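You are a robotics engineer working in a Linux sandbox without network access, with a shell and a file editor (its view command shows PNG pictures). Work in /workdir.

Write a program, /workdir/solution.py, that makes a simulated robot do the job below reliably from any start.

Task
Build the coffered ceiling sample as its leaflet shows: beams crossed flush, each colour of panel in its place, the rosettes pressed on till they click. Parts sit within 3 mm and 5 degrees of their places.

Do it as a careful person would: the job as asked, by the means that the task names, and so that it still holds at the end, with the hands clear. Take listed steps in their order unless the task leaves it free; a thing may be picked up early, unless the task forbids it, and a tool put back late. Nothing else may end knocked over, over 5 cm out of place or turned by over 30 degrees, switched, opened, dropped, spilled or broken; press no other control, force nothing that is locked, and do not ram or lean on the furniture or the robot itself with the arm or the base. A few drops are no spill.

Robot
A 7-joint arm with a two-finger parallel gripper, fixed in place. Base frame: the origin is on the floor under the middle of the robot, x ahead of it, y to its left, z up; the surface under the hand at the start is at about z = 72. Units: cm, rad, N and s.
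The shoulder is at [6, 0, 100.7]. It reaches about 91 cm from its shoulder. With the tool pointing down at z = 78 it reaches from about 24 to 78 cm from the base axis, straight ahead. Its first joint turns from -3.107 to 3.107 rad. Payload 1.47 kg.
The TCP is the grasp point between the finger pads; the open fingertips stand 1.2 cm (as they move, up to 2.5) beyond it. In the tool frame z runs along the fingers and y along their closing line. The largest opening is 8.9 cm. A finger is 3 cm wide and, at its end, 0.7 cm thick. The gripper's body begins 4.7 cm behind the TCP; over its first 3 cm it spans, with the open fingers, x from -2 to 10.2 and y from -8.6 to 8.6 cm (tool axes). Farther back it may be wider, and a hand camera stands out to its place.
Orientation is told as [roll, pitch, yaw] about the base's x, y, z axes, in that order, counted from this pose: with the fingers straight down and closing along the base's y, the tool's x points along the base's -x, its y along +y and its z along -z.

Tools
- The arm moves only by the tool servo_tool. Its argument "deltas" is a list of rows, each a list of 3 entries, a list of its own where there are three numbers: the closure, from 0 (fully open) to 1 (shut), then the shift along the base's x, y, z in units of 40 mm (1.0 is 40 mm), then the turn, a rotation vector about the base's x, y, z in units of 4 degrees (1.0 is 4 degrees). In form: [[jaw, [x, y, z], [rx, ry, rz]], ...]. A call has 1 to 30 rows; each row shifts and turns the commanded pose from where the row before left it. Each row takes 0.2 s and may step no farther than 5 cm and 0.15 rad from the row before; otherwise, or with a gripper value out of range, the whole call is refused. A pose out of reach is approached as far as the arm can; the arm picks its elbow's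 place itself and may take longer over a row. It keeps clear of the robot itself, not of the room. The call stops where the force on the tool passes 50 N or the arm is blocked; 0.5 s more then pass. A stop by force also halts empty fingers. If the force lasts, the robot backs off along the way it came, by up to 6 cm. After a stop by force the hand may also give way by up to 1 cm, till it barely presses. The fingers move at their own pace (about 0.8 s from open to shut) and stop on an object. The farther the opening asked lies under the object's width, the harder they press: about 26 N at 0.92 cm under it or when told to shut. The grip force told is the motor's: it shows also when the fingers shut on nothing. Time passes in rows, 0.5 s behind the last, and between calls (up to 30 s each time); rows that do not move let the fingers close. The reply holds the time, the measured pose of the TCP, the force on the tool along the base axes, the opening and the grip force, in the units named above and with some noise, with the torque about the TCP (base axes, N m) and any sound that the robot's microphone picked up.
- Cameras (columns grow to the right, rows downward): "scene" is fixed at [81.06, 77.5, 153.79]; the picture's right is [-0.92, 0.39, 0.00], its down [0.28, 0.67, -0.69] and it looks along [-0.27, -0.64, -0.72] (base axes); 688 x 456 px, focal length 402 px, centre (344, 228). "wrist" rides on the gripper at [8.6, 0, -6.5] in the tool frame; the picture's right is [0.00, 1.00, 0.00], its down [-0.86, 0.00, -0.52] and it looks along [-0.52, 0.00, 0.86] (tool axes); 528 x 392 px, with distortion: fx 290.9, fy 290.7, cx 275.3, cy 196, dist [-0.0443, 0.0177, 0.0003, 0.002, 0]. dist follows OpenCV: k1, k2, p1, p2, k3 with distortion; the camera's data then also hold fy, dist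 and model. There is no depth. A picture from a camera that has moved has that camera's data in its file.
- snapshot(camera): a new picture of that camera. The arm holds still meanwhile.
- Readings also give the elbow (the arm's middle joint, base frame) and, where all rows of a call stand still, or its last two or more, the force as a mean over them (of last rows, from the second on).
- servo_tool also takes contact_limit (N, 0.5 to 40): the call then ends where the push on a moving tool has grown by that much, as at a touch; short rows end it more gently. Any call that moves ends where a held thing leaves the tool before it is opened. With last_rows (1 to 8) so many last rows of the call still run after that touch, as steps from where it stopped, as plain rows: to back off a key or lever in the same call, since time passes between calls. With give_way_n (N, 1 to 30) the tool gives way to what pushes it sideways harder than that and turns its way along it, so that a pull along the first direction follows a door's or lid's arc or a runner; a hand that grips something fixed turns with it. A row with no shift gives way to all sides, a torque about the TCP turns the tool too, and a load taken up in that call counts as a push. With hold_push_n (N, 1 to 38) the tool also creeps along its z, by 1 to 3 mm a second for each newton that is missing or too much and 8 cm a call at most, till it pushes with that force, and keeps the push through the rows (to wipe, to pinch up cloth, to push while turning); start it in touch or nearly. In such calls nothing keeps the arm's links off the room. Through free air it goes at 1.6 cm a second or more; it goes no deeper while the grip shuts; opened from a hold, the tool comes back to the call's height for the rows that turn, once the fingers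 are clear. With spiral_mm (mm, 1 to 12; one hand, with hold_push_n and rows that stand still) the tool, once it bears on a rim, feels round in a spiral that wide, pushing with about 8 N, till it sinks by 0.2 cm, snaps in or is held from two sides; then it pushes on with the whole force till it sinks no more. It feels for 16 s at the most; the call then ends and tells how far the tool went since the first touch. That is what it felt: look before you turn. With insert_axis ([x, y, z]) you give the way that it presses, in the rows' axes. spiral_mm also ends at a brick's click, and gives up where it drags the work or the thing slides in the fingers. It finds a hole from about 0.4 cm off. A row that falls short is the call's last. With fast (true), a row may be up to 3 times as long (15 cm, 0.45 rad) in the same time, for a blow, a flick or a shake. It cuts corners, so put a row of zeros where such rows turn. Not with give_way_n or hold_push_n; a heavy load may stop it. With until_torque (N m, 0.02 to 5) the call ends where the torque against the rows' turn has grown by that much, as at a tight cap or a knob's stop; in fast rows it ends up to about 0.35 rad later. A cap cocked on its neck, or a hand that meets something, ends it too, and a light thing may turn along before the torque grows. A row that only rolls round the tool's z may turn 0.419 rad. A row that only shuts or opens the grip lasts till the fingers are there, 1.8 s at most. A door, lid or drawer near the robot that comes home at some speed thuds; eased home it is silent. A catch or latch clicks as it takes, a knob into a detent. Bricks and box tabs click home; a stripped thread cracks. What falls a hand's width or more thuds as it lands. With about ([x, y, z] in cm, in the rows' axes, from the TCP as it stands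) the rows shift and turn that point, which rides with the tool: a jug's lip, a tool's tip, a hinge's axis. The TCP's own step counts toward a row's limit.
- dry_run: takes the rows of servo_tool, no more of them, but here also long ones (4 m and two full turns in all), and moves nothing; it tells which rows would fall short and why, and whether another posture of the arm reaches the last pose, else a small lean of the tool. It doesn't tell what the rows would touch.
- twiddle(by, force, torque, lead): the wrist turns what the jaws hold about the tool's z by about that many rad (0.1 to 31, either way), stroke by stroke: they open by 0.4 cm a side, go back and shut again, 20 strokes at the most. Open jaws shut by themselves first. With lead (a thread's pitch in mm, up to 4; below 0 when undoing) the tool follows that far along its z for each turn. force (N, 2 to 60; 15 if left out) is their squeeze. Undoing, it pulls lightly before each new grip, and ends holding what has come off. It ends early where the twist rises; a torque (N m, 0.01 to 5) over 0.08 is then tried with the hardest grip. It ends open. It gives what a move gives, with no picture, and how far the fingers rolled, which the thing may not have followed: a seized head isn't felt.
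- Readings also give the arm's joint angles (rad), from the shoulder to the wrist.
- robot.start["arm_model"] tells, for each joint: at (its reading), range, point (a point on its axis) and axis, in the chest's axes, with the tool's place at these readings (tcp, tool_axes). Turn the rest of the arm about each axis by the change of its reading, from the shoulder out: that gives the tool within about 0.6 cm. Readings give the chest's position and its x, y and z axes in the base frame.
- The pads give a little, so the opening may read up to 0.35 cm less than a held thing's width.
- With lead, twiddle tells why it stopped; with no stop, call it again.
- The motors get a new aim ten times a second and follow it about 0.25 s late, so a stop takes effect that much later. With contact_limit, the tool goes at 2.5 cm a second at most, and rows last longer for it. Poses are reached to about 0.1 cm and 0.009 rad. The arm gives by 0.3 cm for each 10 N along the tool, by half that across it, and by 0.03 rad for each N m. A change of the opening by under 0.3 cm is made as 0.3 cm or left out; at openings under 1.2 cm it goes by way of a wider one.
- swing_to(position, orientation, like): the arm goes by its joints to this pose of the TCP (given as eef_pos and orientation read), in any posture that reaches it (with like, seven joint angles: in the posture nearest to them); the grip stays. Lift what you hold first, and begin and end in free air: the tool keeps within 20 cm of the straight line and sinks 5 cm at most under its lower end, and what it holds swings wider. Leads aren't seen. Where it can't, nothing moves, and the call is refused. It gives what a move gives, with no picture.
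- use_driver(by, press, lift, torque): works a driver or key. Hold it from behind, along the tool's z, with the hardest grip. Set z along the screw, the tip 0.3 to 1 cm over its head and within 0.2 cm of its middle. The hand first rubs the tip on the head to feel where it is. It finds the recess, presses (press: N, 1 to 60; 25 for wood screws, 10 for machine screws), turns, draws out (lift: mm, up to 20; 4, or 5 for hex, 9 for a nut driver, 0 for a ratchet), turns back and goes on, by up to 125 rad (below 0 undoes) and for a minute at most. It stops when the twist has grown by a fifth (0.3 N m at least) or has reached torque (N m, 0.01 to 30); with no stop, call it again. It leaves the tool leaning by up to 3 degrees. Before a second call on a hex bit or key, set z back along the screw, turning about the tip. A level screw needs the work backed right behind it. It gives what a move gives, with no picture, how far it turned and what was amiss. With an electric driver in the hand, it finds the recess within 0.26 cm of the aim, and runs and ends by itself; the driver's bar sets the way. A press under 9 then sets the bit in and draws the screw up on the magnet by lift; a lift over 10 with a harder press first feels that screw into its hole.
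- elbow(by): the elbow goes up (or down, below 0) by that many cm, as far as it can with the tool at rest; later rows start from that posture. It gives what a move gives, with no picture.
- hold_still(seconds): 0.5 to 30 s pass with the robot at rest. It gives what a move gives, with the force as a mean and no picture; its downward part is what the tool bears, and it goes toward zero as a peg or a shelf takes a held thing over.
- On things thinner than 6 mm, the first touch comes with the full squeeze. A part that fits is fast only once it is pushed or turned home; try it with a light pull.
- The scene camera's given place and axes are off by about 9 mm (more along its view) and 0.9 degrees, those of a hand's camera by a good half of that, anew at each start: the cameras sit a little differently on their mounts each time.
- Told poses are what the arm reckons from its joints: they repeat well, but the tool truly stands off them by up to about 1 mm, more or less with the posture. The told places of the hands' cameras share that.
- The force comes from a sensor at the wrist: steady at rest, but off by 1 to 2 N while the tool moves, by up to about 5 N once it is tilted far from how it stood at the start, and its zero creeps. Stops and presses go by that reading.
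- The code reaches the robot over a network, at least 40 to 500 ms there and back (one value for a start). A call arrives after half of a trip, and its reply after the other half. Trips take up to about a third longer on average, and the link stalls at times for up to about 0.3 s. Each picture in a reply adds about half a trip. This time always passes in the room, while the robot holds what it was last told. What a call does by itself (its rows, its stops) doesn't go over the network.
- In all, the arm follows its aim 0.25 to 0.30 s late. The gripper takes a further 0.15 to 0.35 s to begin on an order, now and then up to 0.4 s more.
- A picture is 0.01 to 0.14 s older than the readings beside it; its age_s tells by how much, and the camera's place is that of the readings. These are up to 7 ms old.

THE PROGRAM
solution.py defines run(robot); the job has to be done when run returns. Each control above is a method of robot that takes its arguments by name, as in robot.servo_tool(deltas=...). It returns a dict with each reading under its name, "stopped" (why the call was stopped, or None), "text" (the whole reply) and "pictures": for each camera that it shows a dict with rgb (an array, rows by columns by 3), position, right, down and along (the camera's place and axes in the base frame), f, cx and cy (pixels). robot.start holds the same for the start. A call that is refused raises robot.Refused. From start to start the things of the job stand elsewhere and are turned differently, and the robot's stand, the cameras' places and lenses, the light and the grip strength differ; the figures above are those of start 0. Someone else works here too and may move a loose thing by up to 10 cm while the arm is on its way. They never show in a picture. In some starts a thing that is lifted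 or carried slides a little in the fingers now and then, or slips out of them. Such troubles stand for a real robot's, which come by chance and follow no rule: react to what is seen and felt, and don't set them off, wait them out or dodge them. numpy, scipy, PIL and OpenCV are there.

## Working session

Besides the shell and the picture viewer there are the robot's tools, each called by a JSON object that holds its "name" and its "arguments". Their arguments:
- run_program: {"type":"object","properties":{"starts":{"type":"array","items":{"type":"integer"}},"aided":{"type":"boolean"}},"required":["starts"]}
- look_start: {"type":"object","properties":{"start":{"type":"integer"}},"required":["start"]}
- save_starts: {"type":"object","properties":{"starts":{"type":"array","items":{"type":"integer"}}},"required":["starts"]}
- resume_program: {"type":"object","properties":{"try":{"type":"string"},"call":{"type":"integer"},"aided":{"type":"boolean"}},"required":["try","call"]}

Start 0 reads:
time_s: 0.0
eef_pos: [37.33, 38.18, 107.03]
orientation: [0.0, 0.001, 0.0]
wrist_force: [0.0, 0.0, 0.0]
ft_torque: [0.0, 0.0, 0.0]
gripper_width: 8.88
grip_force: 0.0
joint angles: [0.866, 0.051, 0.017, 1.684, 0.0, 1.405, -2.258]
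elbow: [10.29, 5.22, 129.69]
chest position: [-0.0, 0.01, 100.69]
chest axes: [[1.0, 0.0, 0.0], [0.0, 1.0, 0.0], [0.0, 0.0, 1.0]]
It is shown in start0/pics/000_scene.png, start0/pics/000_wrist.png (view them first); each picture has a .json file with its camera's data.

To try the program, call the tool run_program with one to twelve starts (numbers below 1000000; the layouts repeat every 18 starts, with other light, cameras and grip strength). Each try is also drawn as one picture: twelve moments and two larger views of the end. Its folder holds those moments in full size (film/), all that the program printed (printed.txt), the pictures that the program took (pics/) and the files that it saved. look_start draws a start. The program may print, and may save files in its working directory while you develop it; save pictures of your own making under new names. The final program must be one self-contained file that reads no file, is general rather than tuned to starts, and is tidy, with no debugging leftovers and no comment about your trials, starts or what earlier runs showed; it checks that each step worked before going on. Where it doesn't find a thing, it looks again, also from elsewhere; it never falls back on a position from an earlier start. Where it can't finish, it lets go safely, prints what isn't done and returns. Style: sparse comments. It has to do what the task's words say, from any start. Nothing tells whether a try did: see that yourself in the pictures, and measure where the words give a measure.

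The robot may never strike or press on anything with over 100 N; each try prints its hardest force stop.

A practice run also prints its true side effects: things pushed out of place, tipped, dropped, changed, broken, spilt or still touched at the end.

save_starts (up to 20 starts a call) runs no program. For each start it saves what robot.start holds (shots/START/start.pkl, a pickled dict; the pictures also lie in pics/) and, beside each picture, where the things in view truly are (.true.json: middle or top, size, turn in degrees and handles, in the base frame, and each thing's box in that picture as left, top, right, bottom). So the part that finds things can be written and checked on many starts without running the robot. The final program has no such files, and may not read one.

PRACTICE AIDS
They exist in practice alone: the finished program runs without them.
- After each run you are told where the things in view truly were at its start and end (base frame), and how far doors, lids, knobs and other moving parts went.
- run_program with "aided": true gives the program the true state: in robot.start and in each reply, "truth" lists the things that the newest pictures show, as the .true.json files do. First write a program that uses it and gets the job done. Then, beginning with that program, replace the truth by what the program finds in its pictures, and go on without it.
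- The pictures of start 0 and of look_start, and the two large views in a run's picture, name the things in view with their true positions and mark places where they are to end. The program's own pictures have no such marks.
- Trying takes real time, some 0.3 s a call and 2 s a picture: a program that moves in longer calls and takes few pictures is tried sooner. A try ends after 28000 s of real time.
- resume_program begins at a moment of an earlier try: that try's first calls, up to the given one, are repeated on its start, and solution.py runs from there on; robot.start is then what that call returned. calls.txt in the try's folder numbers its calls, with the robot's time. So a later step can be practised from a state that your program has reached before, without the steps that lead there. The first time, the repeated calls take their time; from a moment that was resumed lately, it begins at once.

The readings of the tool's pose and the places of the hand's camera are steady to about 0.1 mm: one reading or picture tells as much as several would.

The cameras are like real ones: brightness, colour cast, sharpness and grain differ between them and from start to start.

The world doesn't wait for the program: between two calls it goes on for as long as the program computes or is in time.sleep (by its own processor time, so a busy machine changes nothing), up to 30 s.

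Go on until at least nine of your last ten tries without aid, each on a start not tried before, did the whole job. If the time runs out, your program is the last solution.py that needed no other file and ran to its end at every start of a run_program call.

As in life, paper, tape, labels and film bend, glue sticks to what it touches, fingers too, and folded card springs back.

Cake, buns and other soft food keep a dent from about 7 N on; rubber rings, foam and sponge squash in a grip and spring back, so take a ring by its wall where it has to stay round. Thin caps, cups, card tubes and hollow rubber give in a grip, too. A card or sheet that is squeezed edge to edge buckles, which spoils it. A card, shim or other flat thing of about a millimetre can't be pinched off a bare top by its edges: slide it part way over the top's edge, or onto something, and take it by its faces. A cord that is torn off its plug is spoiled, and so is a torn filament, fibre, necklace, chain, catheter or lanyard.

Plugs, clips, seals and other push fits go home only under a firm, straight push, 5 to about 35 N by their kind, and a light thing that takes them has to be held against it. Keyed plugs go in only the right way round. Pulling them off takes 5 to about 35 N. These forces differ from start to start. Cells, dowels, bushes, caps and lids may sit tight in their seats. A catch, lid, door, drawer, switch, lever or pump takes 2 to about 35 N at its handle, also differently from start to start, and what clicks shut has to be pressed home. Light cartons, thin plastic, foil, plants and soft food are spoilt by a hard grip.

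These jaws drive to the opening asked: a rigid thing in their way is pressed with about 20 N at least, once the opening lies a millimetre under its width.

```bash
cd /workdir; ls -laR . | head -50; cat start0/pics/*.json
```

```text
.:
total 16
drwxr-xr-x  4 agent agent 4096 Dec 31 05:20 .
drwxr-xr-x 22 root  root  4096 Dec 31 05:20 ..
drwxr-xr-x  2 agent agent 4096 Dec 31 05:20 pics
drwxr-xr-x  3 agent agent 4096 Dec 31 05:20 start0

./pics:
total 8
drwxr-xr-x 2 agent agent 4096 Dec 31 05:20 .
drwxr-xr-x 4 agent agent 4096 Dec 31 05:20 ..

./start0:
total 12
drwxr-xr-x 3 agent agent 4096 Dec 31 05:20 .
drwxr-xr-x 4 agent agent 4096 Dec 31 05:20 ..
drwxr-xr-x 2 agent agent 4096 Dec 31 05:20 pics

./start0/pics:
total 752
drwxr-xr-x 2 agent agent   4096 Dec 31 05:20 .
drwxr-xr-x 3 agent agent   4096 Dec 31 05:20 ..
-rw-r--r-- 1 agent agent    190 Jan  1  1970 000_scene.json
-rw-r--r-- 1 agent agent 499406 Jan  1  1970 000_scene.png
-rw-r--r-- 1 agent agent    269 Jan  1  1970 000_wrist.json
-rw-r--r-- 1 agent agent 250963 Jan  1  1970 000_wrist.png
{"position": [81.06, 77.5, 153.79], "right": [-0.92, 0.392, 0.0], "down": [0.2833, 0.665, -0.691], "along": [-0.2709, -0.6357, -0.7229], "f": 401.7, "cx": 344.0, "cy": 228.0, "age_s": 0.067}{"position": [28.67, 38.21, 113.51], "right": [0.0002, 1.0, 0.0004], "down": [0.856, -0.0004, 0.5169], "along": [0.5169, 0.0002, -0.8561], "f": 290.9, "cx": 275.3, "cy": 196.0, "fy": 290.7, "dist": [-0.0443, 0.0177, 0.0003, 0.002, 0], "model": "radial", "age_s": 0.034}
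```

View /workdir/start0/pics/000_scene.png

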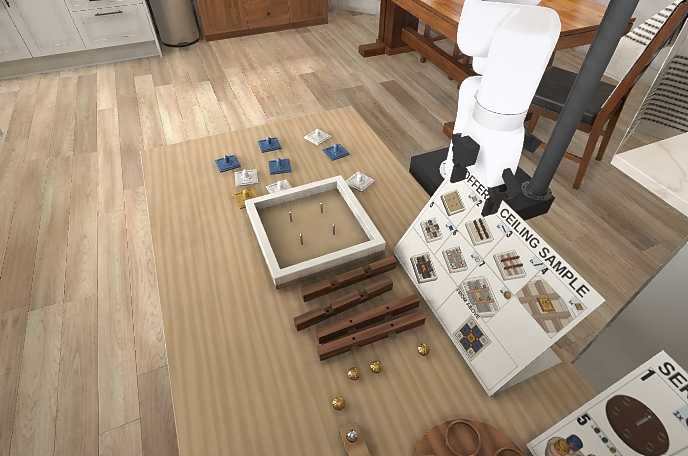

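View /workdir/start0/pics/000_wrist.png

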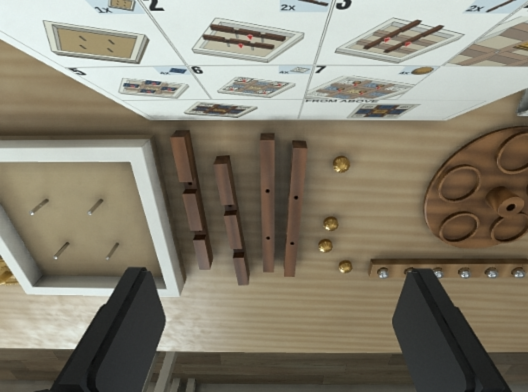

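{"name": "look_start", "arguments": {"start": 0}}

```text
time_s: 0.0
eef_pos: [37.33, 38.18, 107.03]
orientation: [0.0, 0.001, 0.0]
wrist_force: [0.0, 0.0, 0.0]
ft_torque: [0.0, 0.0, 0.0]
gripper_width: 8.88
grip_force: 0.0
joint angles: [0.866, 0.051, 0.017, 1.684, 0.0, 1.405, -2.258]
elbow: [10.29, 5.22, 129.69]
chest position: [-0.0, 0.01, 100.69]
chest axes: [[1.0, 0.0, 0.0], [0.0, 1.0, 0.0], [0.0, 0.0, 1.0]]
pictures: runs/001_start0/pics/000_scene.png, runs/001_start0/pics/000_wrist.png
```

{"name": "save_starts", "arguments": {"starts": [0,1,2,3,4,5,6,7,8,9,10,11,12,13,14,15,16,17]}}

```text
shots/0: start.pkl, 
shots/1: start.pkl, 
shots/2: start.pkl, pics/000_scene.true.json, pics/000_wrist.true.json
shots/3: start.pkl, pics/000_scene.true.json, pics/000_wrist.true.json
shots/4: start.pkl, 
shots/5: start.pkl, pics/000_scene.true.json, pics/000_wrist.true.json
shots/6: start.pkl, pics/000_scene.true.json, pics/000_wrist.true.json
shots/7: start.pkl, 
shots/8: start.pkl, 
shots/9: start.pkl, pics/000_scene.true.json, pics/000_wrist.true.json
shots/10: start.pkl, pics/000_scene.true.json, pics/000_wrist.true.json
shots/11: start.pkl, 
shots/12: start.pkl, 
shots/13: start.pkl, pics/000_scene.true.json, pics/000_wrist.true.json
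shots/14: start.pkl, pics/000_scene.true.json, pics/000_wrist.true.json
shots/15: start.pkl, pics/000_scene.true.json, pics/000_wrist.true.json
shots/16: start.pkl, 
shots/17: start.pkl, 
```

```bash
cd /workdir; ls -R runs shots/0 shots/1 shots/2; cat shots/2/pics/*.true.json; python3 -c "
import pickle
d=pickle.load(open('shots/2/start.pkl','rb'))
for k,v in d.items():
    if k!='pictures': print(k,v)
    else:
        for c,p in v.items(): print(c,{a:b for a,b in p.items() if a!='rgb'})
"; nproc; free -g; python3 -c "import cv2,scipy,numpy,sys;print(cv2.__version__,scipy.__version__,numpy.__version__,sys.version)"; pip list 2>/dev/null
```

```text
runs:
001_start0

runs/001_start0:
pics

runs/001_start0/pics:
000_scene.json
000_scene.png
000_wrist.json
000_wrist.png

shots/0:
pics
start.pkl

shots/0/pics:
000_scene.json
000_scene.png
000_wrist.json
000_wrist.png

shots/1:
pics
start.pkl

shots/1/pics:
000_scene.json
000_scene.png
000_wrist.json
000_wrist.png

shots/2:
pics
start.pkl

shots/2/pics:
000_scene.json
000_scene.png
000_scene.true.json
000_wrist.json
000_wrist.png
000_wrist.true.json
{"time_s": 0.0, "things": [{"name": "ceiling beam", "centre": [60.0, 25.0, 73.5], "size": [25.4, 2.0, 3.0], "yaw": 173.0, "tilt": 0, "foot_top_z": [72.0, 75.0], "box": [335, 252, 421, 320]}, {"name": "ceiling beam", "centre": [59.5, 30.8, 73.5], "size": [25.4, 2.0, 3.0], "yaw": -178.0, "tilt": 0, "foot_top_z": [72.0, 75.0], "box": [359, 260, 435, 342]}, {"name": "ceiling beam", "centre": [57.5, 36.8, 73.5], "size": [25.4, 2.0, 3.0], "yaw": 177.0, "tilt": 180, "foot_top_z": [72.0, 75.0], "box": [381, 273, 462, 351]}, {"name": "ceiling beam", "centre": [63.6, 43.0, 73.5], "size": [25.4, 2.0, 3.0], "yaw": -179.0, "tilt": 180, "foot_top_z": [72.0, 75.0], "box": [386, 304, 465, 394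]}, {"name": "coffer panel", "centre": [71.4, -16.7, 73.8], "size": [7.0, 7.0, 3.6], "yaw": 83.0, "tilt": 0, "foot_top_z": [72.0, 75.6], "box": [220, 200, 255, 230]}, {"name": "coffer panel", "centre": [70.9, -26.8, 73.8], "size": [7.0, 7.0, 3.6], "yaw": 95.0, "tilt": 0, "foot_top_z": [72.0, 75.6], "box": [199, 179, 235, 207]}, {"name": "coffer panel", "centre": [72.5, -38.3, 73.8], "size": [7.0, 7.0, 3.6], "yaw": 100.0, "tilt": 0, "foot_top_z": [72.0, 75.6], "box": [172, 161, 207, 187]}, {"name": "coffer panel", "centre": [61.8, -16.8, 73.8], "size": [7.0, 7.0, 3.6], "yaw": 90.0, "tilt": 0, "foot_top_z": [72.0, 75.6], "box": [247, 181, 283, 210]}, {"name": "coffer panel", "centre": [57.8, -26.4, 73.8], "size": [7.0, 7.0, 3.6], "yaw": 80.0, "tilt": 0, "foot_top_z": [72.0, 75.6], "box": [239, 157, 271, 182]}, {"name": "coffer panel", "centre": [57.4, -38.9, 73.8], "size": [7.0, 7.0, 3.6], "yaw": 96.0, "tilt": 0, "foot_top_z": [72.0, 75.6], "box": [214, 135, 247, 159]}, {"name": "coffer panel", "centre": [37.4, -13.1, 73.8], "size": [7.0, 7.0, 3.6], "yaw": 90.0, "tilt": 0, "foot_top_z": [72.0, 75.6], "box": [320, 145, 353, 169]}, {"name": "coffer panel", "centre": [35.8, -25.6, 73.8], "size": [7.0, 7.0, 3.6], "yaw": 115.0, "tilt": 0, "foot_top_z": [72.0, 75.6], "box": [297, 124, 327, 145]}, {"name": "coffer panel", "centre": [47.1, -36.0, 73.8], "size": [7.0, 7.0, 3.6], "yaw": 83.0, "tilt": 0, "foot_top_z": [72.0, 75.6], "box": [247, 124, 279, 147]}, {"name": "rosette", "centre": [71.7, 48.7, 72.8], "size": [2.5, 2.5, 1.6], "yaw": 126.0, "tilt": 0, "foot_top_z": [72.0, 73.6], "box": [417, 387, 430, 400]}, {"name": "rosette", "centre": [73.5, 38.7, 72.8], "size": [2.5, 2.5, 1.6], "yaw": 101.0, "tilt": 0, "foot_top_z": [72.0, 73.6], "box": [377, 360, 389, 372]}, {"name": "rosette",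 "centre": [45.0, 44.4, 72.8], "size": [2.5, 2.5, 1.6], "yaw": 66.0, "tilt": 0, "foot_top_z": [72.0, 73.6], "box": [474, 294, 486, 305]}]}{"time_s": 0.0, "things": [{"name": "ceiling beam", "centre": [60.0, 25.0, 73.5], "size": [25.4, 2.0, 3.0], "yaw": 173.0, "tilt": 0, "foot_top_z": [72.0, 75.0], "box": [329, 162, 381, 288]}, {"name": "ceiling beam", "centre": [59.5, 30.8, 73.5], "size": [25.4, 2.0, 3.0], "yaw": -178.0, "tilt": 0, "foot_top_z": [72.0, 75.0], "box": [367, 159, 407, 286]}, {"name": "ceiling beam", "centre": [57.5, 36.8, 73.5], "size": [25.4, 2.0, 3.0], "yaw": 177.0, "tilt": 180, "foot_top_z": [72.0, 75.0], "box": [394, 147, 459, 272]}, {"name": "ceiling beam", "centre": [63.6, 43.0, 73.5], "size": [25.4, 2.0, 3.0], "yaw": -179.0, "tilt": 180, "foot_top_z": [72.0, 75.0], "box": [427, 181, 479, 290]}, {"name": "coffer panel", "centre": [71.4, -16.7, 73.8], "size": [7.0, 7.0, 3.6], "yaw": 83.0, "tilt": 0, "foot_top_z": [72.0, 75.6], "box": [115, 258, 155, 287]}, {"name": "coffer panel", "centre": [70.9, -26.8, 73.8], "size": [7.0, 7.0, 3.6], "yaw": 95.0, "tilt": 0, "foot_top_z": [72.0, 75.6], "box": [61, 257, 109, 285]}, {"name": "coffer panel", "centre": [72.5, -38.3, 73.8], "size": [7.0, 7.0, 3.6], "yaw": 100.0, "tilt": 0, "foot_top_z": [72.0, 75.6], "box": [8, 261, 59, 290]}, {"name": "coffer panel", "centre": [61.8, -16.8, 73.8], "size": [7.0, 7.0, 3.6], "yaw": 90.0, "tilt": 0, "foot_top_z": [72.0, 75.6], "box": [96, 220, 145, 251]}, {"name": "coffer panel", "centre": [57.8, -26.4, 73.8], "size": [7.0, 7.0, 3.6], "yaw": 80.0, "tilt": 0, "foot_top_z": [72.0, 75.6], "box": [38, 199, 86, 237]}, {"name": "coffer panel", "centre": [57.4, -38.9, 73.8], "size": [7.0, 7.0, 3.6], "yaw": 96.0, "tilt": 0, "foot_top_z": [72.0, 75.6], "box": [-2, 198, 24, 233]}, {"name":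 "coffer panel", "centre": [37.4, -13.1, 73.8], "size": [7.0, 7.0, 3.6], "yaw": 90.0, "tilt": 0, "foot_top_z": [72.0, 75.6], "box": [65, 74, 131, 126]}, {"name": "coffer panel", "centre": [35.8, -25.6, 73.8], "size": [7.0, 7.0, 3.6], "yaw": 115.0, "tilt": 0, "foot_top_z": [72.0, 75.6], "box": [-2, 53, 48, 124]}, {"name": "coffer panel", "centre": [47.1, -36.0, 73.8], "size": [7.0, 7.0, 3.6], "yaw": 83.0, "tilt": 0, "foot_top_z": [72.0, 75.6], "box": [-2, 156, 11, 186]}, {"name": "rosette", "centre": [71.7, 48.7, 72.8], "size": [2.5, 2.5, 1.6], "yaw": 126.0, "tilt": 0, "foot_top_z": [72.0, 73.6], "box": [451, 267, 466, 280]}, {"name": "rosette", "centre": [73.5, 38.7, 72.8], "size": [2.5, 2.5, 1.6], "yaw": 101.0, "tilt": 0, "foot_top_z": [72.0, 73.6]}, {"name": "rosette", "centre": [45.0, 44.4, 72.8], "size": [2.5, 2.5, 1.6], "yaw": 66.0, "tilt": 0, "foot_top_z": [72.0, 73.6], "box": [478, 141, 499, 158]}]}stopped None
text time_s: 0.0
eef_pos: [36.71, 11.67, 107.54]
orientation: [0.0, -0.002, 0.002]
wrist_force: [0.0, 0.0, 0.0]
ft_torque: [0.0, 0.0, 0.0]
gripper_width: 8.88
grip_force: 0.1
joint angles: [1.283, -0.693, -0.637, 2.189, -0.391, 1.543, -2.367]
elbow: [4.61, -15.7, 125.9]
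chest position: [0.0, 0.0, 100.7]
chest axes: [[1.0, 0.0004, 0.0], [-0.0004, 1.0, 0.0], [0.0, 0.0, 1.0]]
time_s 0.0
eef_pos [36.71, 11.67, 107.54]
orientation [0.0, -0.002, 0.002]
wrist_force [0.0, 0.0, 0.0]
ft_torque [0.0, 0.0, 0.0]
gripper_width 8.88
grip_force 0.1
joint angles [1.283, -0.693, -0.637, 2.189, -0.391, 1.543, -2.367]
elbow [4.61, -15.7, 125.9]
chest position [0.0, 0.0, 100.7]
chest axes [[1.0, 0.0004, 0.0], [-0.0004, 1.0, 0.0], [0.0, 0.0, 1.0]]
scene {'position': array([ 98.97,  52.26, 168.72]), 'right': array([-0.7078,  0.7064,  0.    ]), 'down': array([ 0.5836,  0.5847, -0.5635]), 'along': array([-0.3981, -0.3988, -0.8261]), 'f': 431.3, 'cx': 344.0, 'cy': 228.0, 'age_s': 0.098}
wrist {'position': array([ 28.01,  11.67, 114.01]), 'right': array([-1.e-04,  1.e+00,  4.e-04]), 'down': array([ 8.544e-01, -1.000e-04,  5.197e-01]), 'along': array([ 5.197e-01,  4.000e-04, -8.544e-01]), 'f': 290.9, 'cx': 275.3, 'cy': 196.0, 'fy': 290.7, 'dist': array([-0.0443,  0.0177,  0.0003,  0.002 ,  0.    ]), 'model': 'radial', 'age_s': 0.05}
arm_model {'at': [1.28299, -0.69307, -0.6367, 2.18794, -0.39113, 1.54287, -2.36579], 'range': [[-3.05433, 3.05433], [-2.02458, 2.05949], [-3.05433, 3.05433], [-0.05236, 3.15905], [-3.05433, 3.05433], [-1.65806, 3.10669], [-3.05433, 3.05433]], 'point': [[6.0, 0.0, 0.0], [6.0, 0.0, 0.0], [0.69, -17.95, 22.54], [4.6, -15.72, 25.24], [31.22, 6.31, 31.51], [31.22, 6.31, 31.51], [36.66, 11.64, 21.82]], 'axis': [[0.0, 0.0, 1.0], [-0.9589, 0.2838, 0.0], [-0.1813, -0.6127, 0.7693], [-0.6413, 0.6667, 0.3798], [0.713, 0.7007, -0.0262], [-0.701, 0.7132, -0.0013], [0.0022, 0.0003, -1.0]], 'slides': [False, False, False, False, False, False, False], 'tcp': [36.69, 11.64, 6.84], 'tool_axes': [[-1.0, -0.001, -0.0022], [-0.001, 1.0, 0.0003], [0.0022, 0.0003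, -1.0]]}
2
               total        used        free      shared  buff/cache   available
Mem:               3           0           3           0           0           3
Swap:              0           0           0
4.12.0 1.16.1 2.3.5 3.13.15 (main, Aug  5 2026, 12:25:43) [GCC 15.3.0]
```

View /workdir/runs/001_start0/pics/000_scene.png

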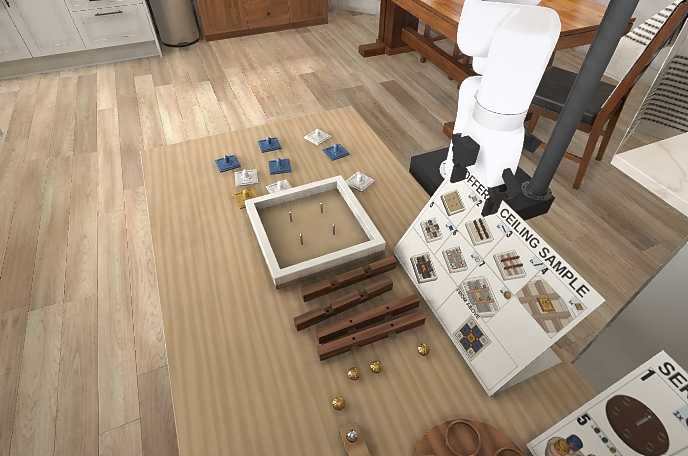

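```bash
cd /workdir; mkdir -p tmp; python3 -c "
import cv2,numpy as np
for cam in ['scene','wrist']:
  for g in range(3):
    ims=[]
    for s in range(6*g,6*g+6):
        im=cv2.imread(f'shots/{s}/pics/000_{cam}.png'); cv2.putText(im,str(s),(5,25),0,1,(0,0,255),2); ims.append(im)
    print([i.shape for i in ims])
    cv2.imwrite(f'tmp/{cam}{g}.png',np.vstack([np.hstack(ims[i:i+2]) for i in (0,2,4)]))
import pickle
for s in range(18):
    d=pickle.load(open(f'shots/{s}/start.pkl','rb'))
    print(s,d['eef_pos'],d['orientation'],d['joint angles'],d['chest position'],d['pictures']['scene']['position'],d['pictures']['scene']['f'],d['pictures']['wrist']['f'],d['pictures']['wrist']['cx'],d['pictures']['wrist']['position']-np.array(d['eef_pos']), [k for k in d if 'tru' in k])
"
```

```text
[(456, 688, 3), (456, 688, 3), (456, 688, 3), (456, 688, 3), (456, 688, 3), (456, 688, 3)]
[(456, 688, 3), (456, 688, 3), (456, 688, 3), (456, 688, 3), (456, 688, 3), (456, 688, 3)]
[(456, 688, 3), (456, 688, 3), (456, 688, 3), (456, 688, 3), (456, 688, 3), (456, 688, 3)]
[(392, 528, 3), (392, 528, 3), (392, 528, 3), (392, 528, 3), (392, 528, 3), (392, 528, 3)]
[(392, 528, 3), (392, 528, 3), (392, 528, 3), (392, 528, 3), (392, 528, 3), (392, 528, 3)]
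[(392, 528, 3), (392, 528, 3), (392, 528, 3), (392, 528, 3), (392, 528, 3), (392, 528, 3)]
0 [37.33, 38.18, 107.03] [0.0, 0.001, 0.0] [0.866, 0.051, 0.017, 1.684, 0.0, 1.405, -2.258] [-0.0, 0.01, 100.69] [ 81.06  77.5  153.79] 401.7 290.9 275.3 [-8.66  0.03  6.48] []
1 [36.39, -23.81, 97.55] [0.0, -0.002, 0.0] [-0.764, -0.284, 0.091, 2.309, 0.03, 1.115, 2.45] [-0.0, -0.01, 100.69] [ 90.04  84.21 138.05] 469.9 290.9 275.3 [-8.62  0.04  6.46] []
2 [36.71, 11.67, 107.54] [0.0, -0.002, 0.002] [1.283, -0.693, -0.637, 2.189, -0.391, 1.543, -2.367] [0.0, 0.0, 100.7] [ 98.97  52.26 168.72] 431.3 290.9 275.3 [-8.7   0.    6.47] []
3 [47.83, 23.83, 98.89] [0.0, -0.002, 0.002] [0.393, 0.024, 0.126, 1.95, -0.003, 1.166, -2.623] [0.01, -0.01, 100.69] [ 86.58  87.31 143.57] 452.3 290.9 275.3 [-8.61 -0.04  6.45] []
4 [45.83, -6.66, 104.97] [0.0, 0.0, 0.002] [-1.679, -0.817, 1.054, 2.016, 0.686, 1.6, 2.365] [0.01, -0.01, 100.7] [118.7   97.47 170.76] 626.4 290.9 275.3 [-8.61 -0.04  6.48] []
5 [44.77, 7.69, 104.06] [0.0, 0.0, 0.0] [1.532, -0.684, -1.005, 2.086, -0.565, 1.484, -2.44] [-0.0, 0.01, 100.7] [114.64  60.77 151.7 ] 455.6 290.9 275.3 [-8.6   0.01  6.47] []
6 [39.65, -31.44, 98.54] [-0.002, -0.002, 0.0] [-0.752, -0.042, 0.0, 2.035, 0.0, 1.147, 2.391] [-0.01, 0.01, 100.7] [105.65  70.82 151.99] 454.5 290.9 275.3 [-8.67  0.01  6.46] []
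7 [25.86, -25.45, 103.09] [0.0, 0.0, 0.0] [-0.915, -0.536, 0.003, 2.351, 0.002, 1.325, 2.231] [-0.01, -0.01, 100.72] [110.52  70.95 140.92] 515.9 290.9 275.3 [-8.63  0.03  6.49] []
8 [44.66, 15.23, 103.82] [0.0, 0.0, 0.002] [1.677, -0.532, -1.051, 2.039, -0.463, 1.405, -2.368] [0.01, -0.0, 100.69] [100.35  63.73 161.69] 433.6 290.9 275.3 [-8.65  0.05  6.48] []
9 [39.19, 15.21, 103.61] [-0.003, -0.002, 0.0] [1.295, -0.529, -0.689, 2.21, -0.337, 1.368, -2.395] [0.01, 0.01, 100.7] [103.33  69.6  154.67] 470.3 290.9 275.3 [-8.55  0.03  6.46] []
10 [33.34, -25.32, 100.26] [-0.002, 0.0, 0.003] [-1.058, -0.365, 0.274, 2.288, 0.101, 1.208, 2.302] [-0.01, -0.01, 100.71] [107.76 -69.26 190.17] 626.4 290.9 275.3 [-8.65  0.02  6.49] []
11 [47.63, 24.15, 100.88] [0.0, 0.0, 0.002] [0.449, 0.016, 0.077, 1.902, -0.002, 1.225, -2.616] [-0.01, -0.0, 100.69] [111.4   72.36 139.34] 513.0 290.9 275.3 [-8.64  0.03  6.5 ] []
12 [44.92, 11.08, 97.95] [0.0, 0.0, 0.004] [1.646, -0.663, -1.131, 2.203, -0.614, 1.314, -2.354] [-0.01, -0.01, 100.7] [101.25  66.66 158.  ] 456.3 290.9 275.3 [-8.81 -0.1   6.35] []
13 [40.24, 22.87, 107.12] [0.0, 0.0, 0.002] [0.864, -0.237, -0.241, 1.983, -0.056, 1.388, -2.503] [-0.01, 0.01, 100.69] [110.35  82.05 139.57] 524.0 290.9 275.3 [-8.66 -0.04  6.46] []
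14 [39.7, -23.78, 106.39] [0.0, 0.0, 0.002] [-0.686, -0.227, 0.063, 2.002, 0.014, 1.367, 2.512] [0.0, 0.01, 100.69] [ 89.64  61.65 165.77] 420.4 290.9 275.3 [-8.65 -0.05  6.46] []
15 [42.05, 32.92, 102.32] [0.0, 0.0, 0.0] [0.712, 0.033, 0.028, 1.841, -0.002, 1.269, -2.402] [0.0, -0.0, 100.71] [108.05  72.52 139.77] 495.4 290.9 275.3 [-8.64 -0.04  6.48] []
16 [47.41, -19.67, 102.88] [-0.002, -0.002, 0.001] [-0.475, -0.07, 0.031, 1.941, 0.002, 1.269, 2.695] [0.0, 0.01, 100.69] [131.47 129.19 189.75] 626.4 290.9 275.3 [-8.66 -0.03  6.43] []
17 [45.5, -8.66, 106.54] [0.0, 0.0, 0.0] [-1.707, -0.768, 1.038, 1.976, 0.642, 1.611, 2.349] [-0.01, 0.0, 100.7] [ 85.63  75.26 160.64] 438.9 290.9 275.3 [-8.6   0.02  6.48] []
```

View /workdir/tmp/scene0.png

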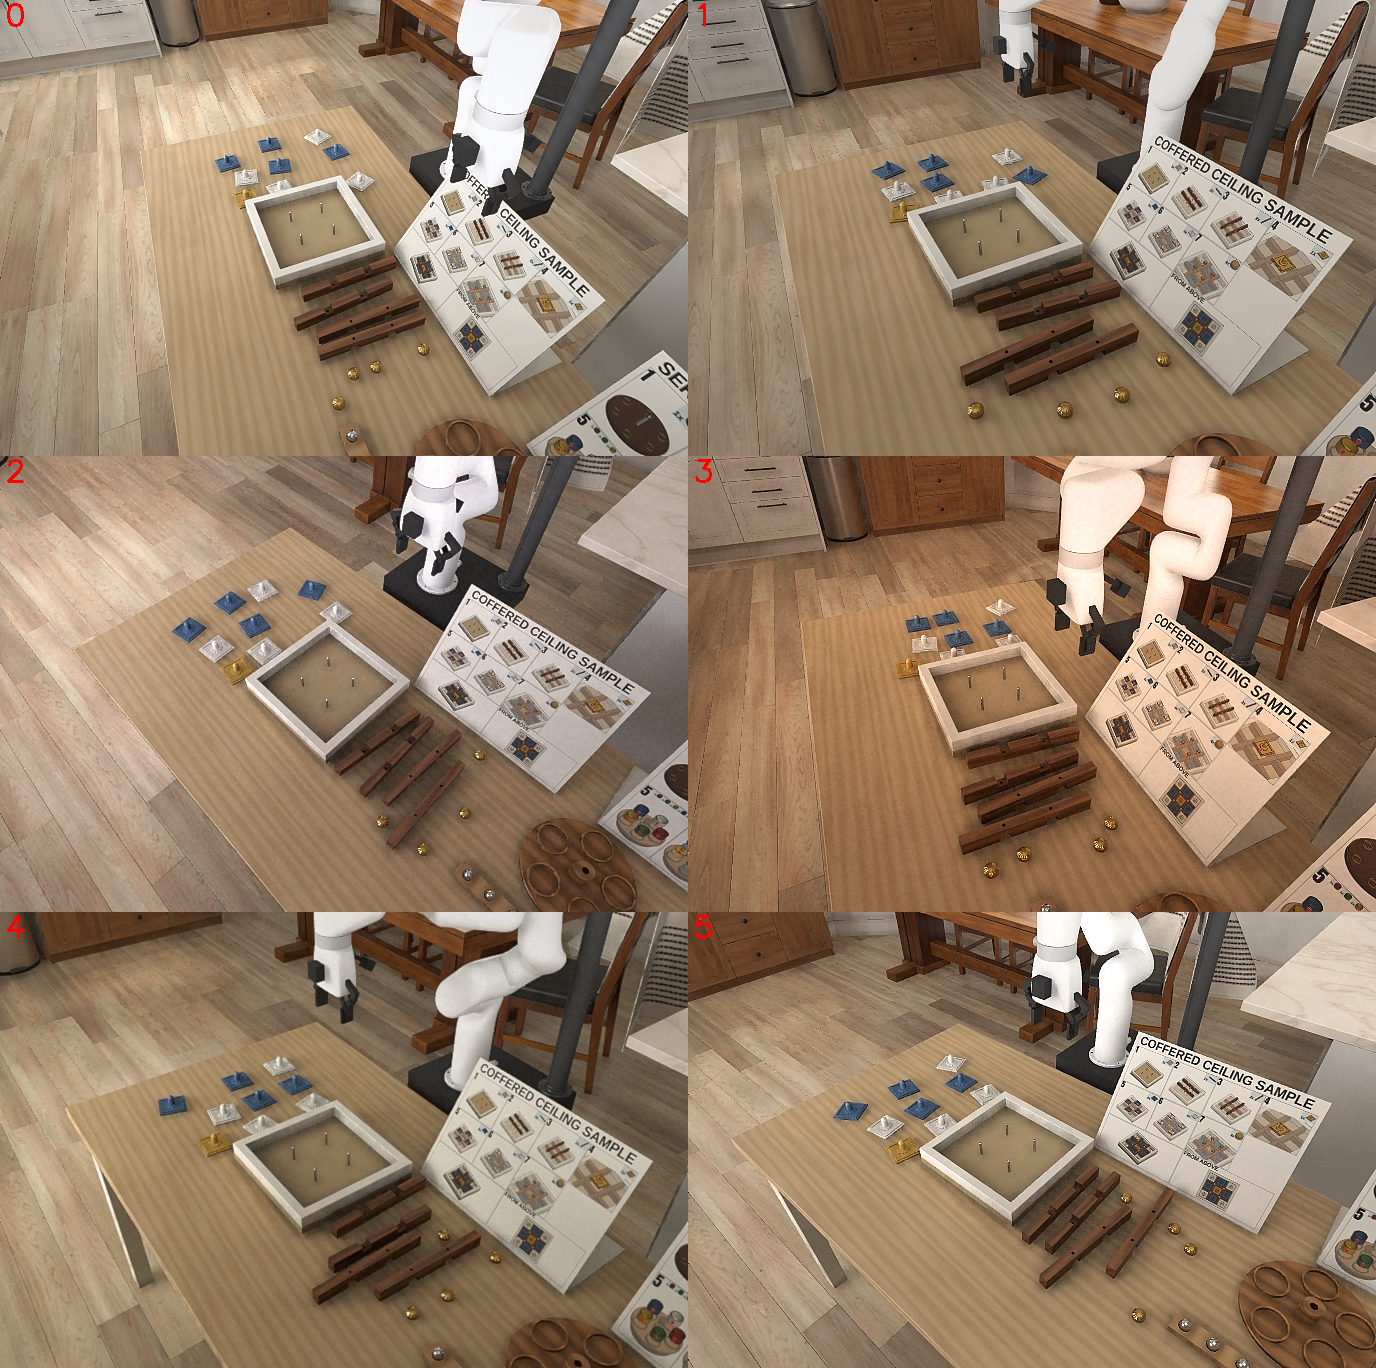

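View /workdir/tmp/scene1.png

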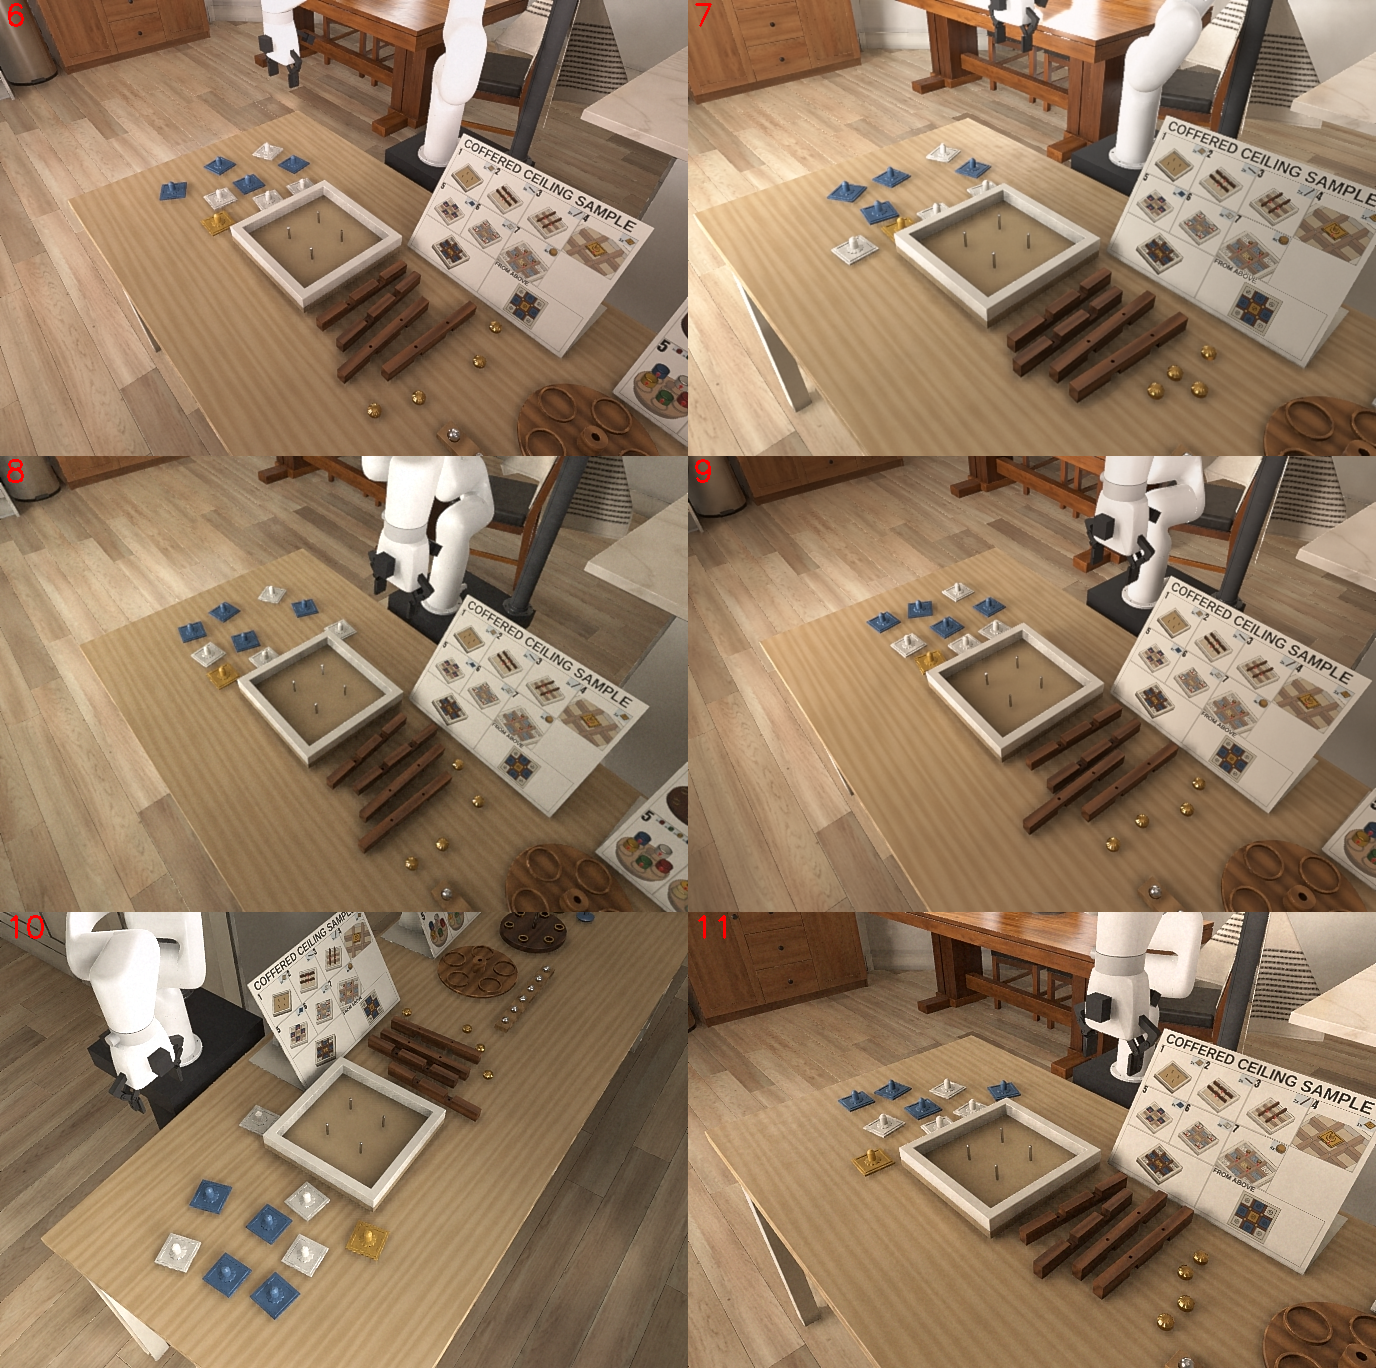

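View /workdir/tmp/scene2.png

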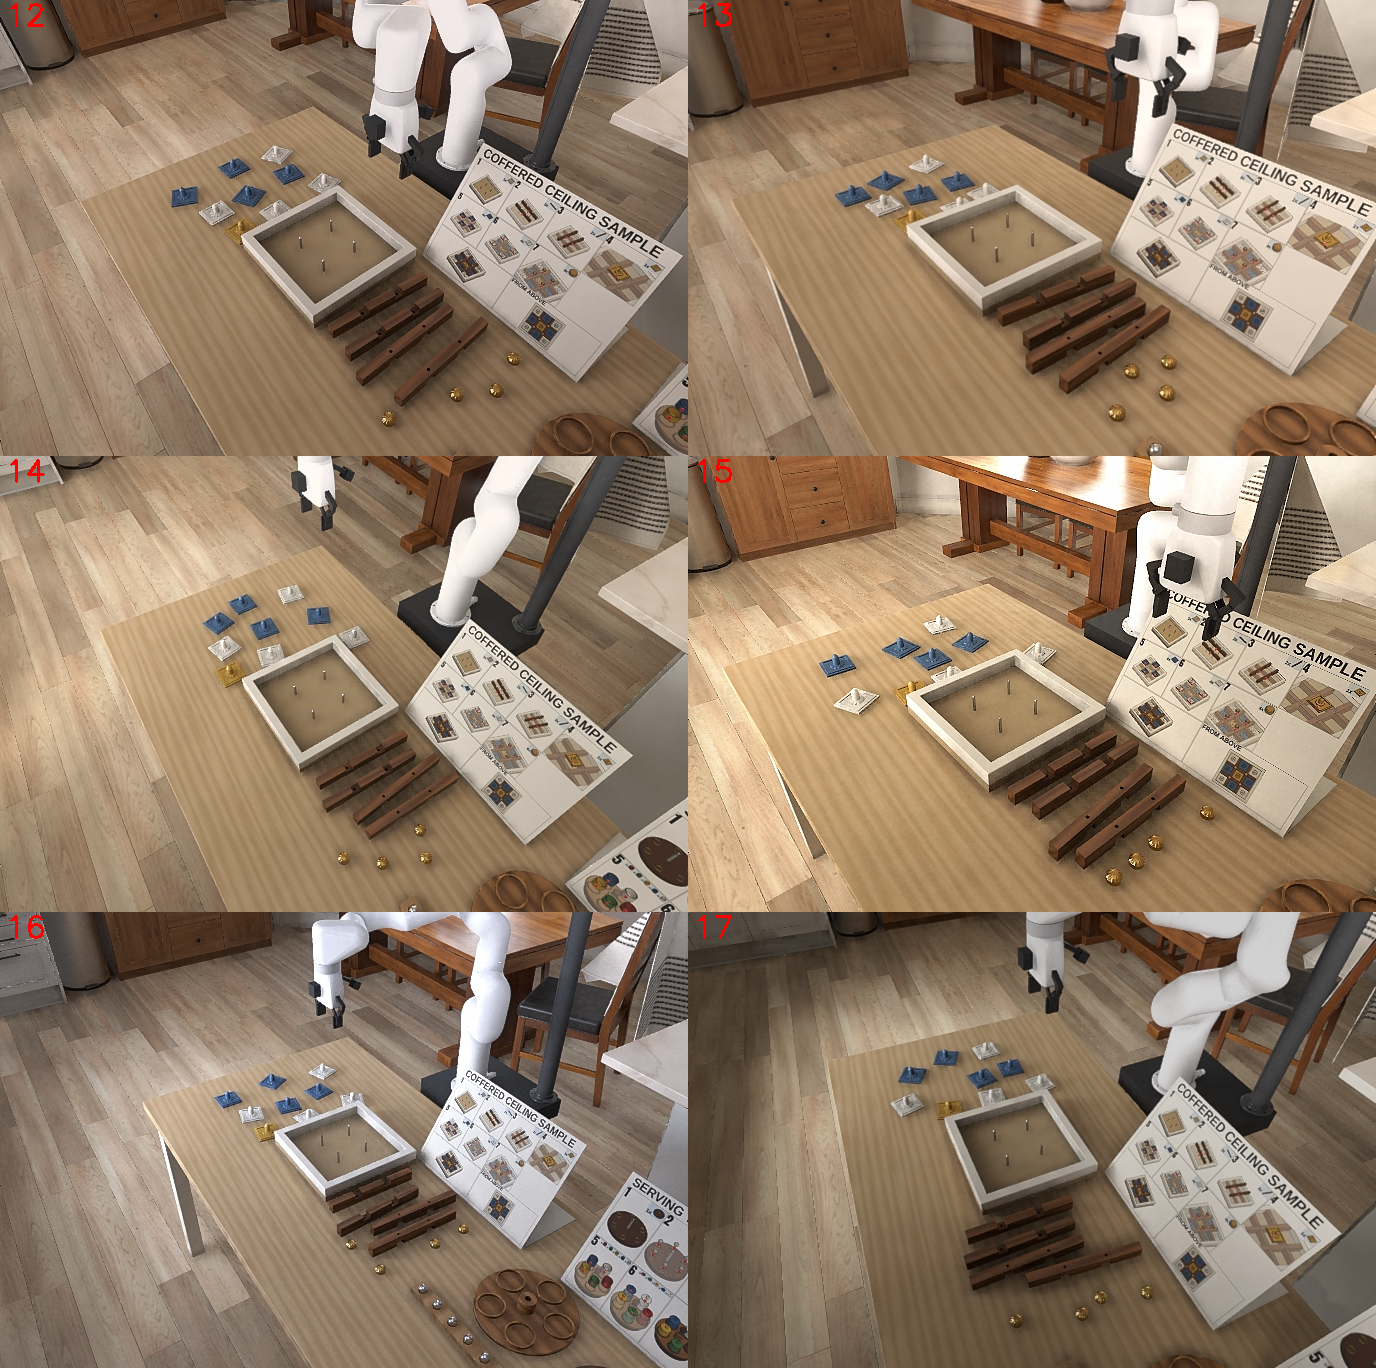

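```bash
cd /workdir; python3 -c "
import cv2,numpy as np,json,glob
im=cv2.imread('shots/15/pics/000_scene.png')[120:390,410:688]
im2=cv2.imread('shots/11/pics/000_scene.png')[100:370,410:688]
cv2.imwrite('tmp/leaf.png',cv2.resize(np.hstack([im,im2]),None,fx=3,fy=3,interpolation=cv2.INTER_CUBIC))
for s in range(18):
    seen={}
    for f in glob.glob(f'shots/{s}/pics/*.true.json'):
        for t in json.load(open(f))['things']:
            t.pop('box',None)
            seen[json.dumps(t)]=t
    if seen:
        print('--',s)
        names=sorted(set(t['name'] for t in seen.values()))
        for n in names:
            ts=[t for t in seen.values() if t['name']==n]
            if n in('ceiling beam','coffer panel','rosette'):
                print(n,[(t['centre'][0],t['centre'][1],t['yaw']) for t in ts], ts[0]['size'],ts[0]['foot_top_z'])
            else: print(n,ts)
"
```

```text
-- 2
ceiling beam [(60.0, 25.0, 173.0), (59.5, 30.8, -178.0), (57.5, 36.8, 177.0), (63.6, 43.0, -179.0)] [25.4, 2.0, 3.0] [72.0, 75.0]
coffer panel [(71.4, -16.7, 83.0), (70.9, -26.8, 95.0), (72.5, -38.3, 100.0), (61.8, -16.8, 90.0), (57.8, -26.4, 80.0), (57.4, -38.9, 96.0), (37.4, -13.1, 90.0), (35.8, -25.6, 115.0), (47.1, -36.0, 83.0)] [7.0, 7.0, 3.6] [72.0, 75.6]
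rosette [(71.7, 48.7, 126.0), (73.5, 38.7, 101.0), (45.0, 44.4, 66.0)] [2.5, 2.5, 1.6] [72.0, 73.6]
-- 3
ceiling beam [(58.3, 24.2, 176.0), (61.9, 31.3, -178.0), (60.4, 36.5, -177.0), (65.4, 41.9, 179.0)] [25.4, 2.0, 3.0] [72.0, 75.0]
coffer panel [(74.3, -15.9, 86.0), (67.8, -26.1, 78.0), (66.9, -38.4, 86.0), (61.9, -16.3, 85.0), (57.9, -25.3, 91.0), (58.0, -38.7, 90.0), (44.6, -17.0, 91.0), (45.1, -26.6, 91.0), (39.3, -38.3, 111.0)] [7.0, 7.0, 3.6] [72.0, 75.6]
rosette [(74.7, 47.7, 84.0), (68.4, 47.2, 96.0), (55.2, 51.0, 83.0)] [2.5, 2.5, 1.6] [72.0, 73.6]
-- 5
ceiling beam [(61.2, 24.6, -179.0), (59.9, 29.7, -179.0), (66.6, 35.3, 173.0), (56.3, 41.8, -178.0)] [25.4, 2.0, 3.0] [72.0, 75.0]
coffer panel [(73.4, -16.8, 77.0), (70.9, -27.5, 98.0), (73.3, -40.4, 122.0), (60.8, -16.6, 80.0), (59.7, -26.3, 97.0), (57.4, -37.4, 77.0), (43.4, -17.1, 76.0), (44.2, -27.0, 93.0), (39.3, -36.8, 113.0)] [7.0, 7.0, 3.6] [72.0, 75.6]
rosette [(72.5, 50.9, 98.0), (53.3, 51.7, 69.0), (50.4, 34.4, 53.0)] [2.5, 2.5, 1.6] [72.0, 73.6]
-- 6
ceiling beam [(60.1, 25.1, -180.0), (60.1, 30.6, -175.0), (64.3, 36.4, -176.0), (57.6, 42.7, 178.0)] [25.4, 2.0, 3.0] [72.0, 75.0]
coffer panel [(72.5, -18.0, 88.0), (67.0, -26.9, 87.0), (75.6, -38.7, 61.0), (57.2, -17.3, 82.0), (57.4, -27.6, 87.0), (59.2, -41.3, 104.0), (46.7, -15.7, 83.0), (41.5, -27.3, 101.0), (43.7, -38.3, 114.0)] [7.0, 7.0, 3.6] [72.0, 75.6]
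rosette [(76.3, 45.8, 94.0), (53.7, 52.0, 101.0), (68.4, 49.4, 100.0)] [2.5, 2.5, 1.6] [72.0, 73.6]
-- 9
ceiling beam [(56.6, 25.2, 177.0), (56.8, 31.5, 180.0), (66.0, 35.3, -180.0), (55.8, 40.7, 178.0)] [25.4, 2.0, 3.0] [72.0, 75.0]
coffer panel [(68.1, -17.1, 80.0), (69.3, -26.7, 96.0), (69.9, -40.4, 96.0), (57.5, -16.6, 95.0), (57.3, -26.8, 96.0), (58.8, -39.1, 62.0), (47.6, -16.6, 100.0), (42.6, -27.0, 95.0), (45.3, -39.4, 95.0)] [7.0, 7.0, 3.6] [72.0, 75.6]
rosette [(68.2, 47.6, 108.0), (60.6, 47.8, 87.0), (52.1, 51.7, 102.0)] [2.5, 2.5, 1.6] [72.0, 73.6]
-- 10
ceiling beam [(66.3, 26.1, 178.0), (56.8, 31.7, -180.0), (58.0, 35.6, -180.0), (57.7, 41.7, -177.0)] [25.4, 2.0, 3.0] [72.0, 75.0]
coffer panel [(75.7, -16.0, 102.0), (67.2, -26.3, 97.0), (67.8, -36.5, 84.0), (59.8, -15.9, 83.0), (56.7, -24.9, 89.0), (57.2, -38.7, 91.0), (37.1, -4.7, 95.0), (42.0, -27.0, 109.0), (45.7, -40.8, 107.0)] [7.0, 7.0, 3.6] [72.0, 75.6]
rosette [(68.4, 46.6, 98.0), (74.5, 39.5, 78.0), (62.2, 51.0, 115.0)] [2.5, 2.5, 1.6] [72.0, 73.6]
-- 13
ceiling beam [(58.7, 24.7, 173.0), (58.4, 31.1, 178.0), (61.1, 35.8, 177.0), (59.2, 41.0, -178.0)] [25.4, 2.0, 3.0] [72.0, 75.0]
coffer panel [(68.3, -17.1, 94.0), (70.7, -27.6, 93.0), (75.0, -36.9, 89.0), (56.6, -15.2, 90.0), (61.3, -27.1, 78.0), (65.1, -39.1, 112.0), (47.6, -17.3, 93.0), (50.1, -27.2, 81.0), (51.9, -41.0, 108.0)] [7.0, 7.0, 3.6] [72.0, 75.6]
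rosette [(59.5, 52.1, 123.0), (68.3, 50.0, 89.0), (54.3, 48.1, 84.0)] [2.5, 2.5, 1.6] [72.0, 73.6]
-- 14
ceiling beam [(58.5, 25.9, 178.0), (60.1, 31.2, 178.0), (56.0, 36.4, -177.0), (55.6, 41.5, 178.0)] [25.4, 2.0, 3.0] [72.0, 75.0]
coffer panel [(73.8, -16.8, 91.0), (71.1, -26.8, 101.0), (68.4, -37.4, 106.0), (61.1, -16.6, 75.0), (57.6, -27.6, 85.0), (58.4, -41.2, 92.0), (36.6, -9.3, 86.0), (40.6, -23.3, 63.0), (43.0, -37.0, 80.0)] [7.0, 7.0, 3.6] [72.0, 75.6]
rosette [(75.2, 42.2, 84.0), (69.0, 47.7, 117.0), (57.8, 46.8, 73.0)] [2.5, 2.5, 1.6] [72.0, 73.6]
-- 15
ceiling beam [(58.4, 24.4, 179.0), (57.1, 29.3, -180.0), (60.3, 36.2, -176.0), (58.0, 40.9, -180.0)] [25.4, 2.0, 3.0] [72.0, 75.0]
coffer panel [(68.8, -15.5, 87.0), (80.1, -20.7, 116.0), (77.8, -37.3, 85.0), (58.9, -15.1, 90.0), (58.0, -25.1, 90.0), (61.7, -34.9, 104.0), (35.6, -10.4, 109.0), (46.1, -26.0, 108.0), (47.6, -39.0, 81.0)] [7.0, 7.0, 3.6] [72.0, 75.6]
rosette [(68.3, 45.9, 58.0), (63.5, 46.3, 86.0), (58.4, 46.0, 65.0)] [2.5, 2.5, 1.6] [72.0, 73.6]
```

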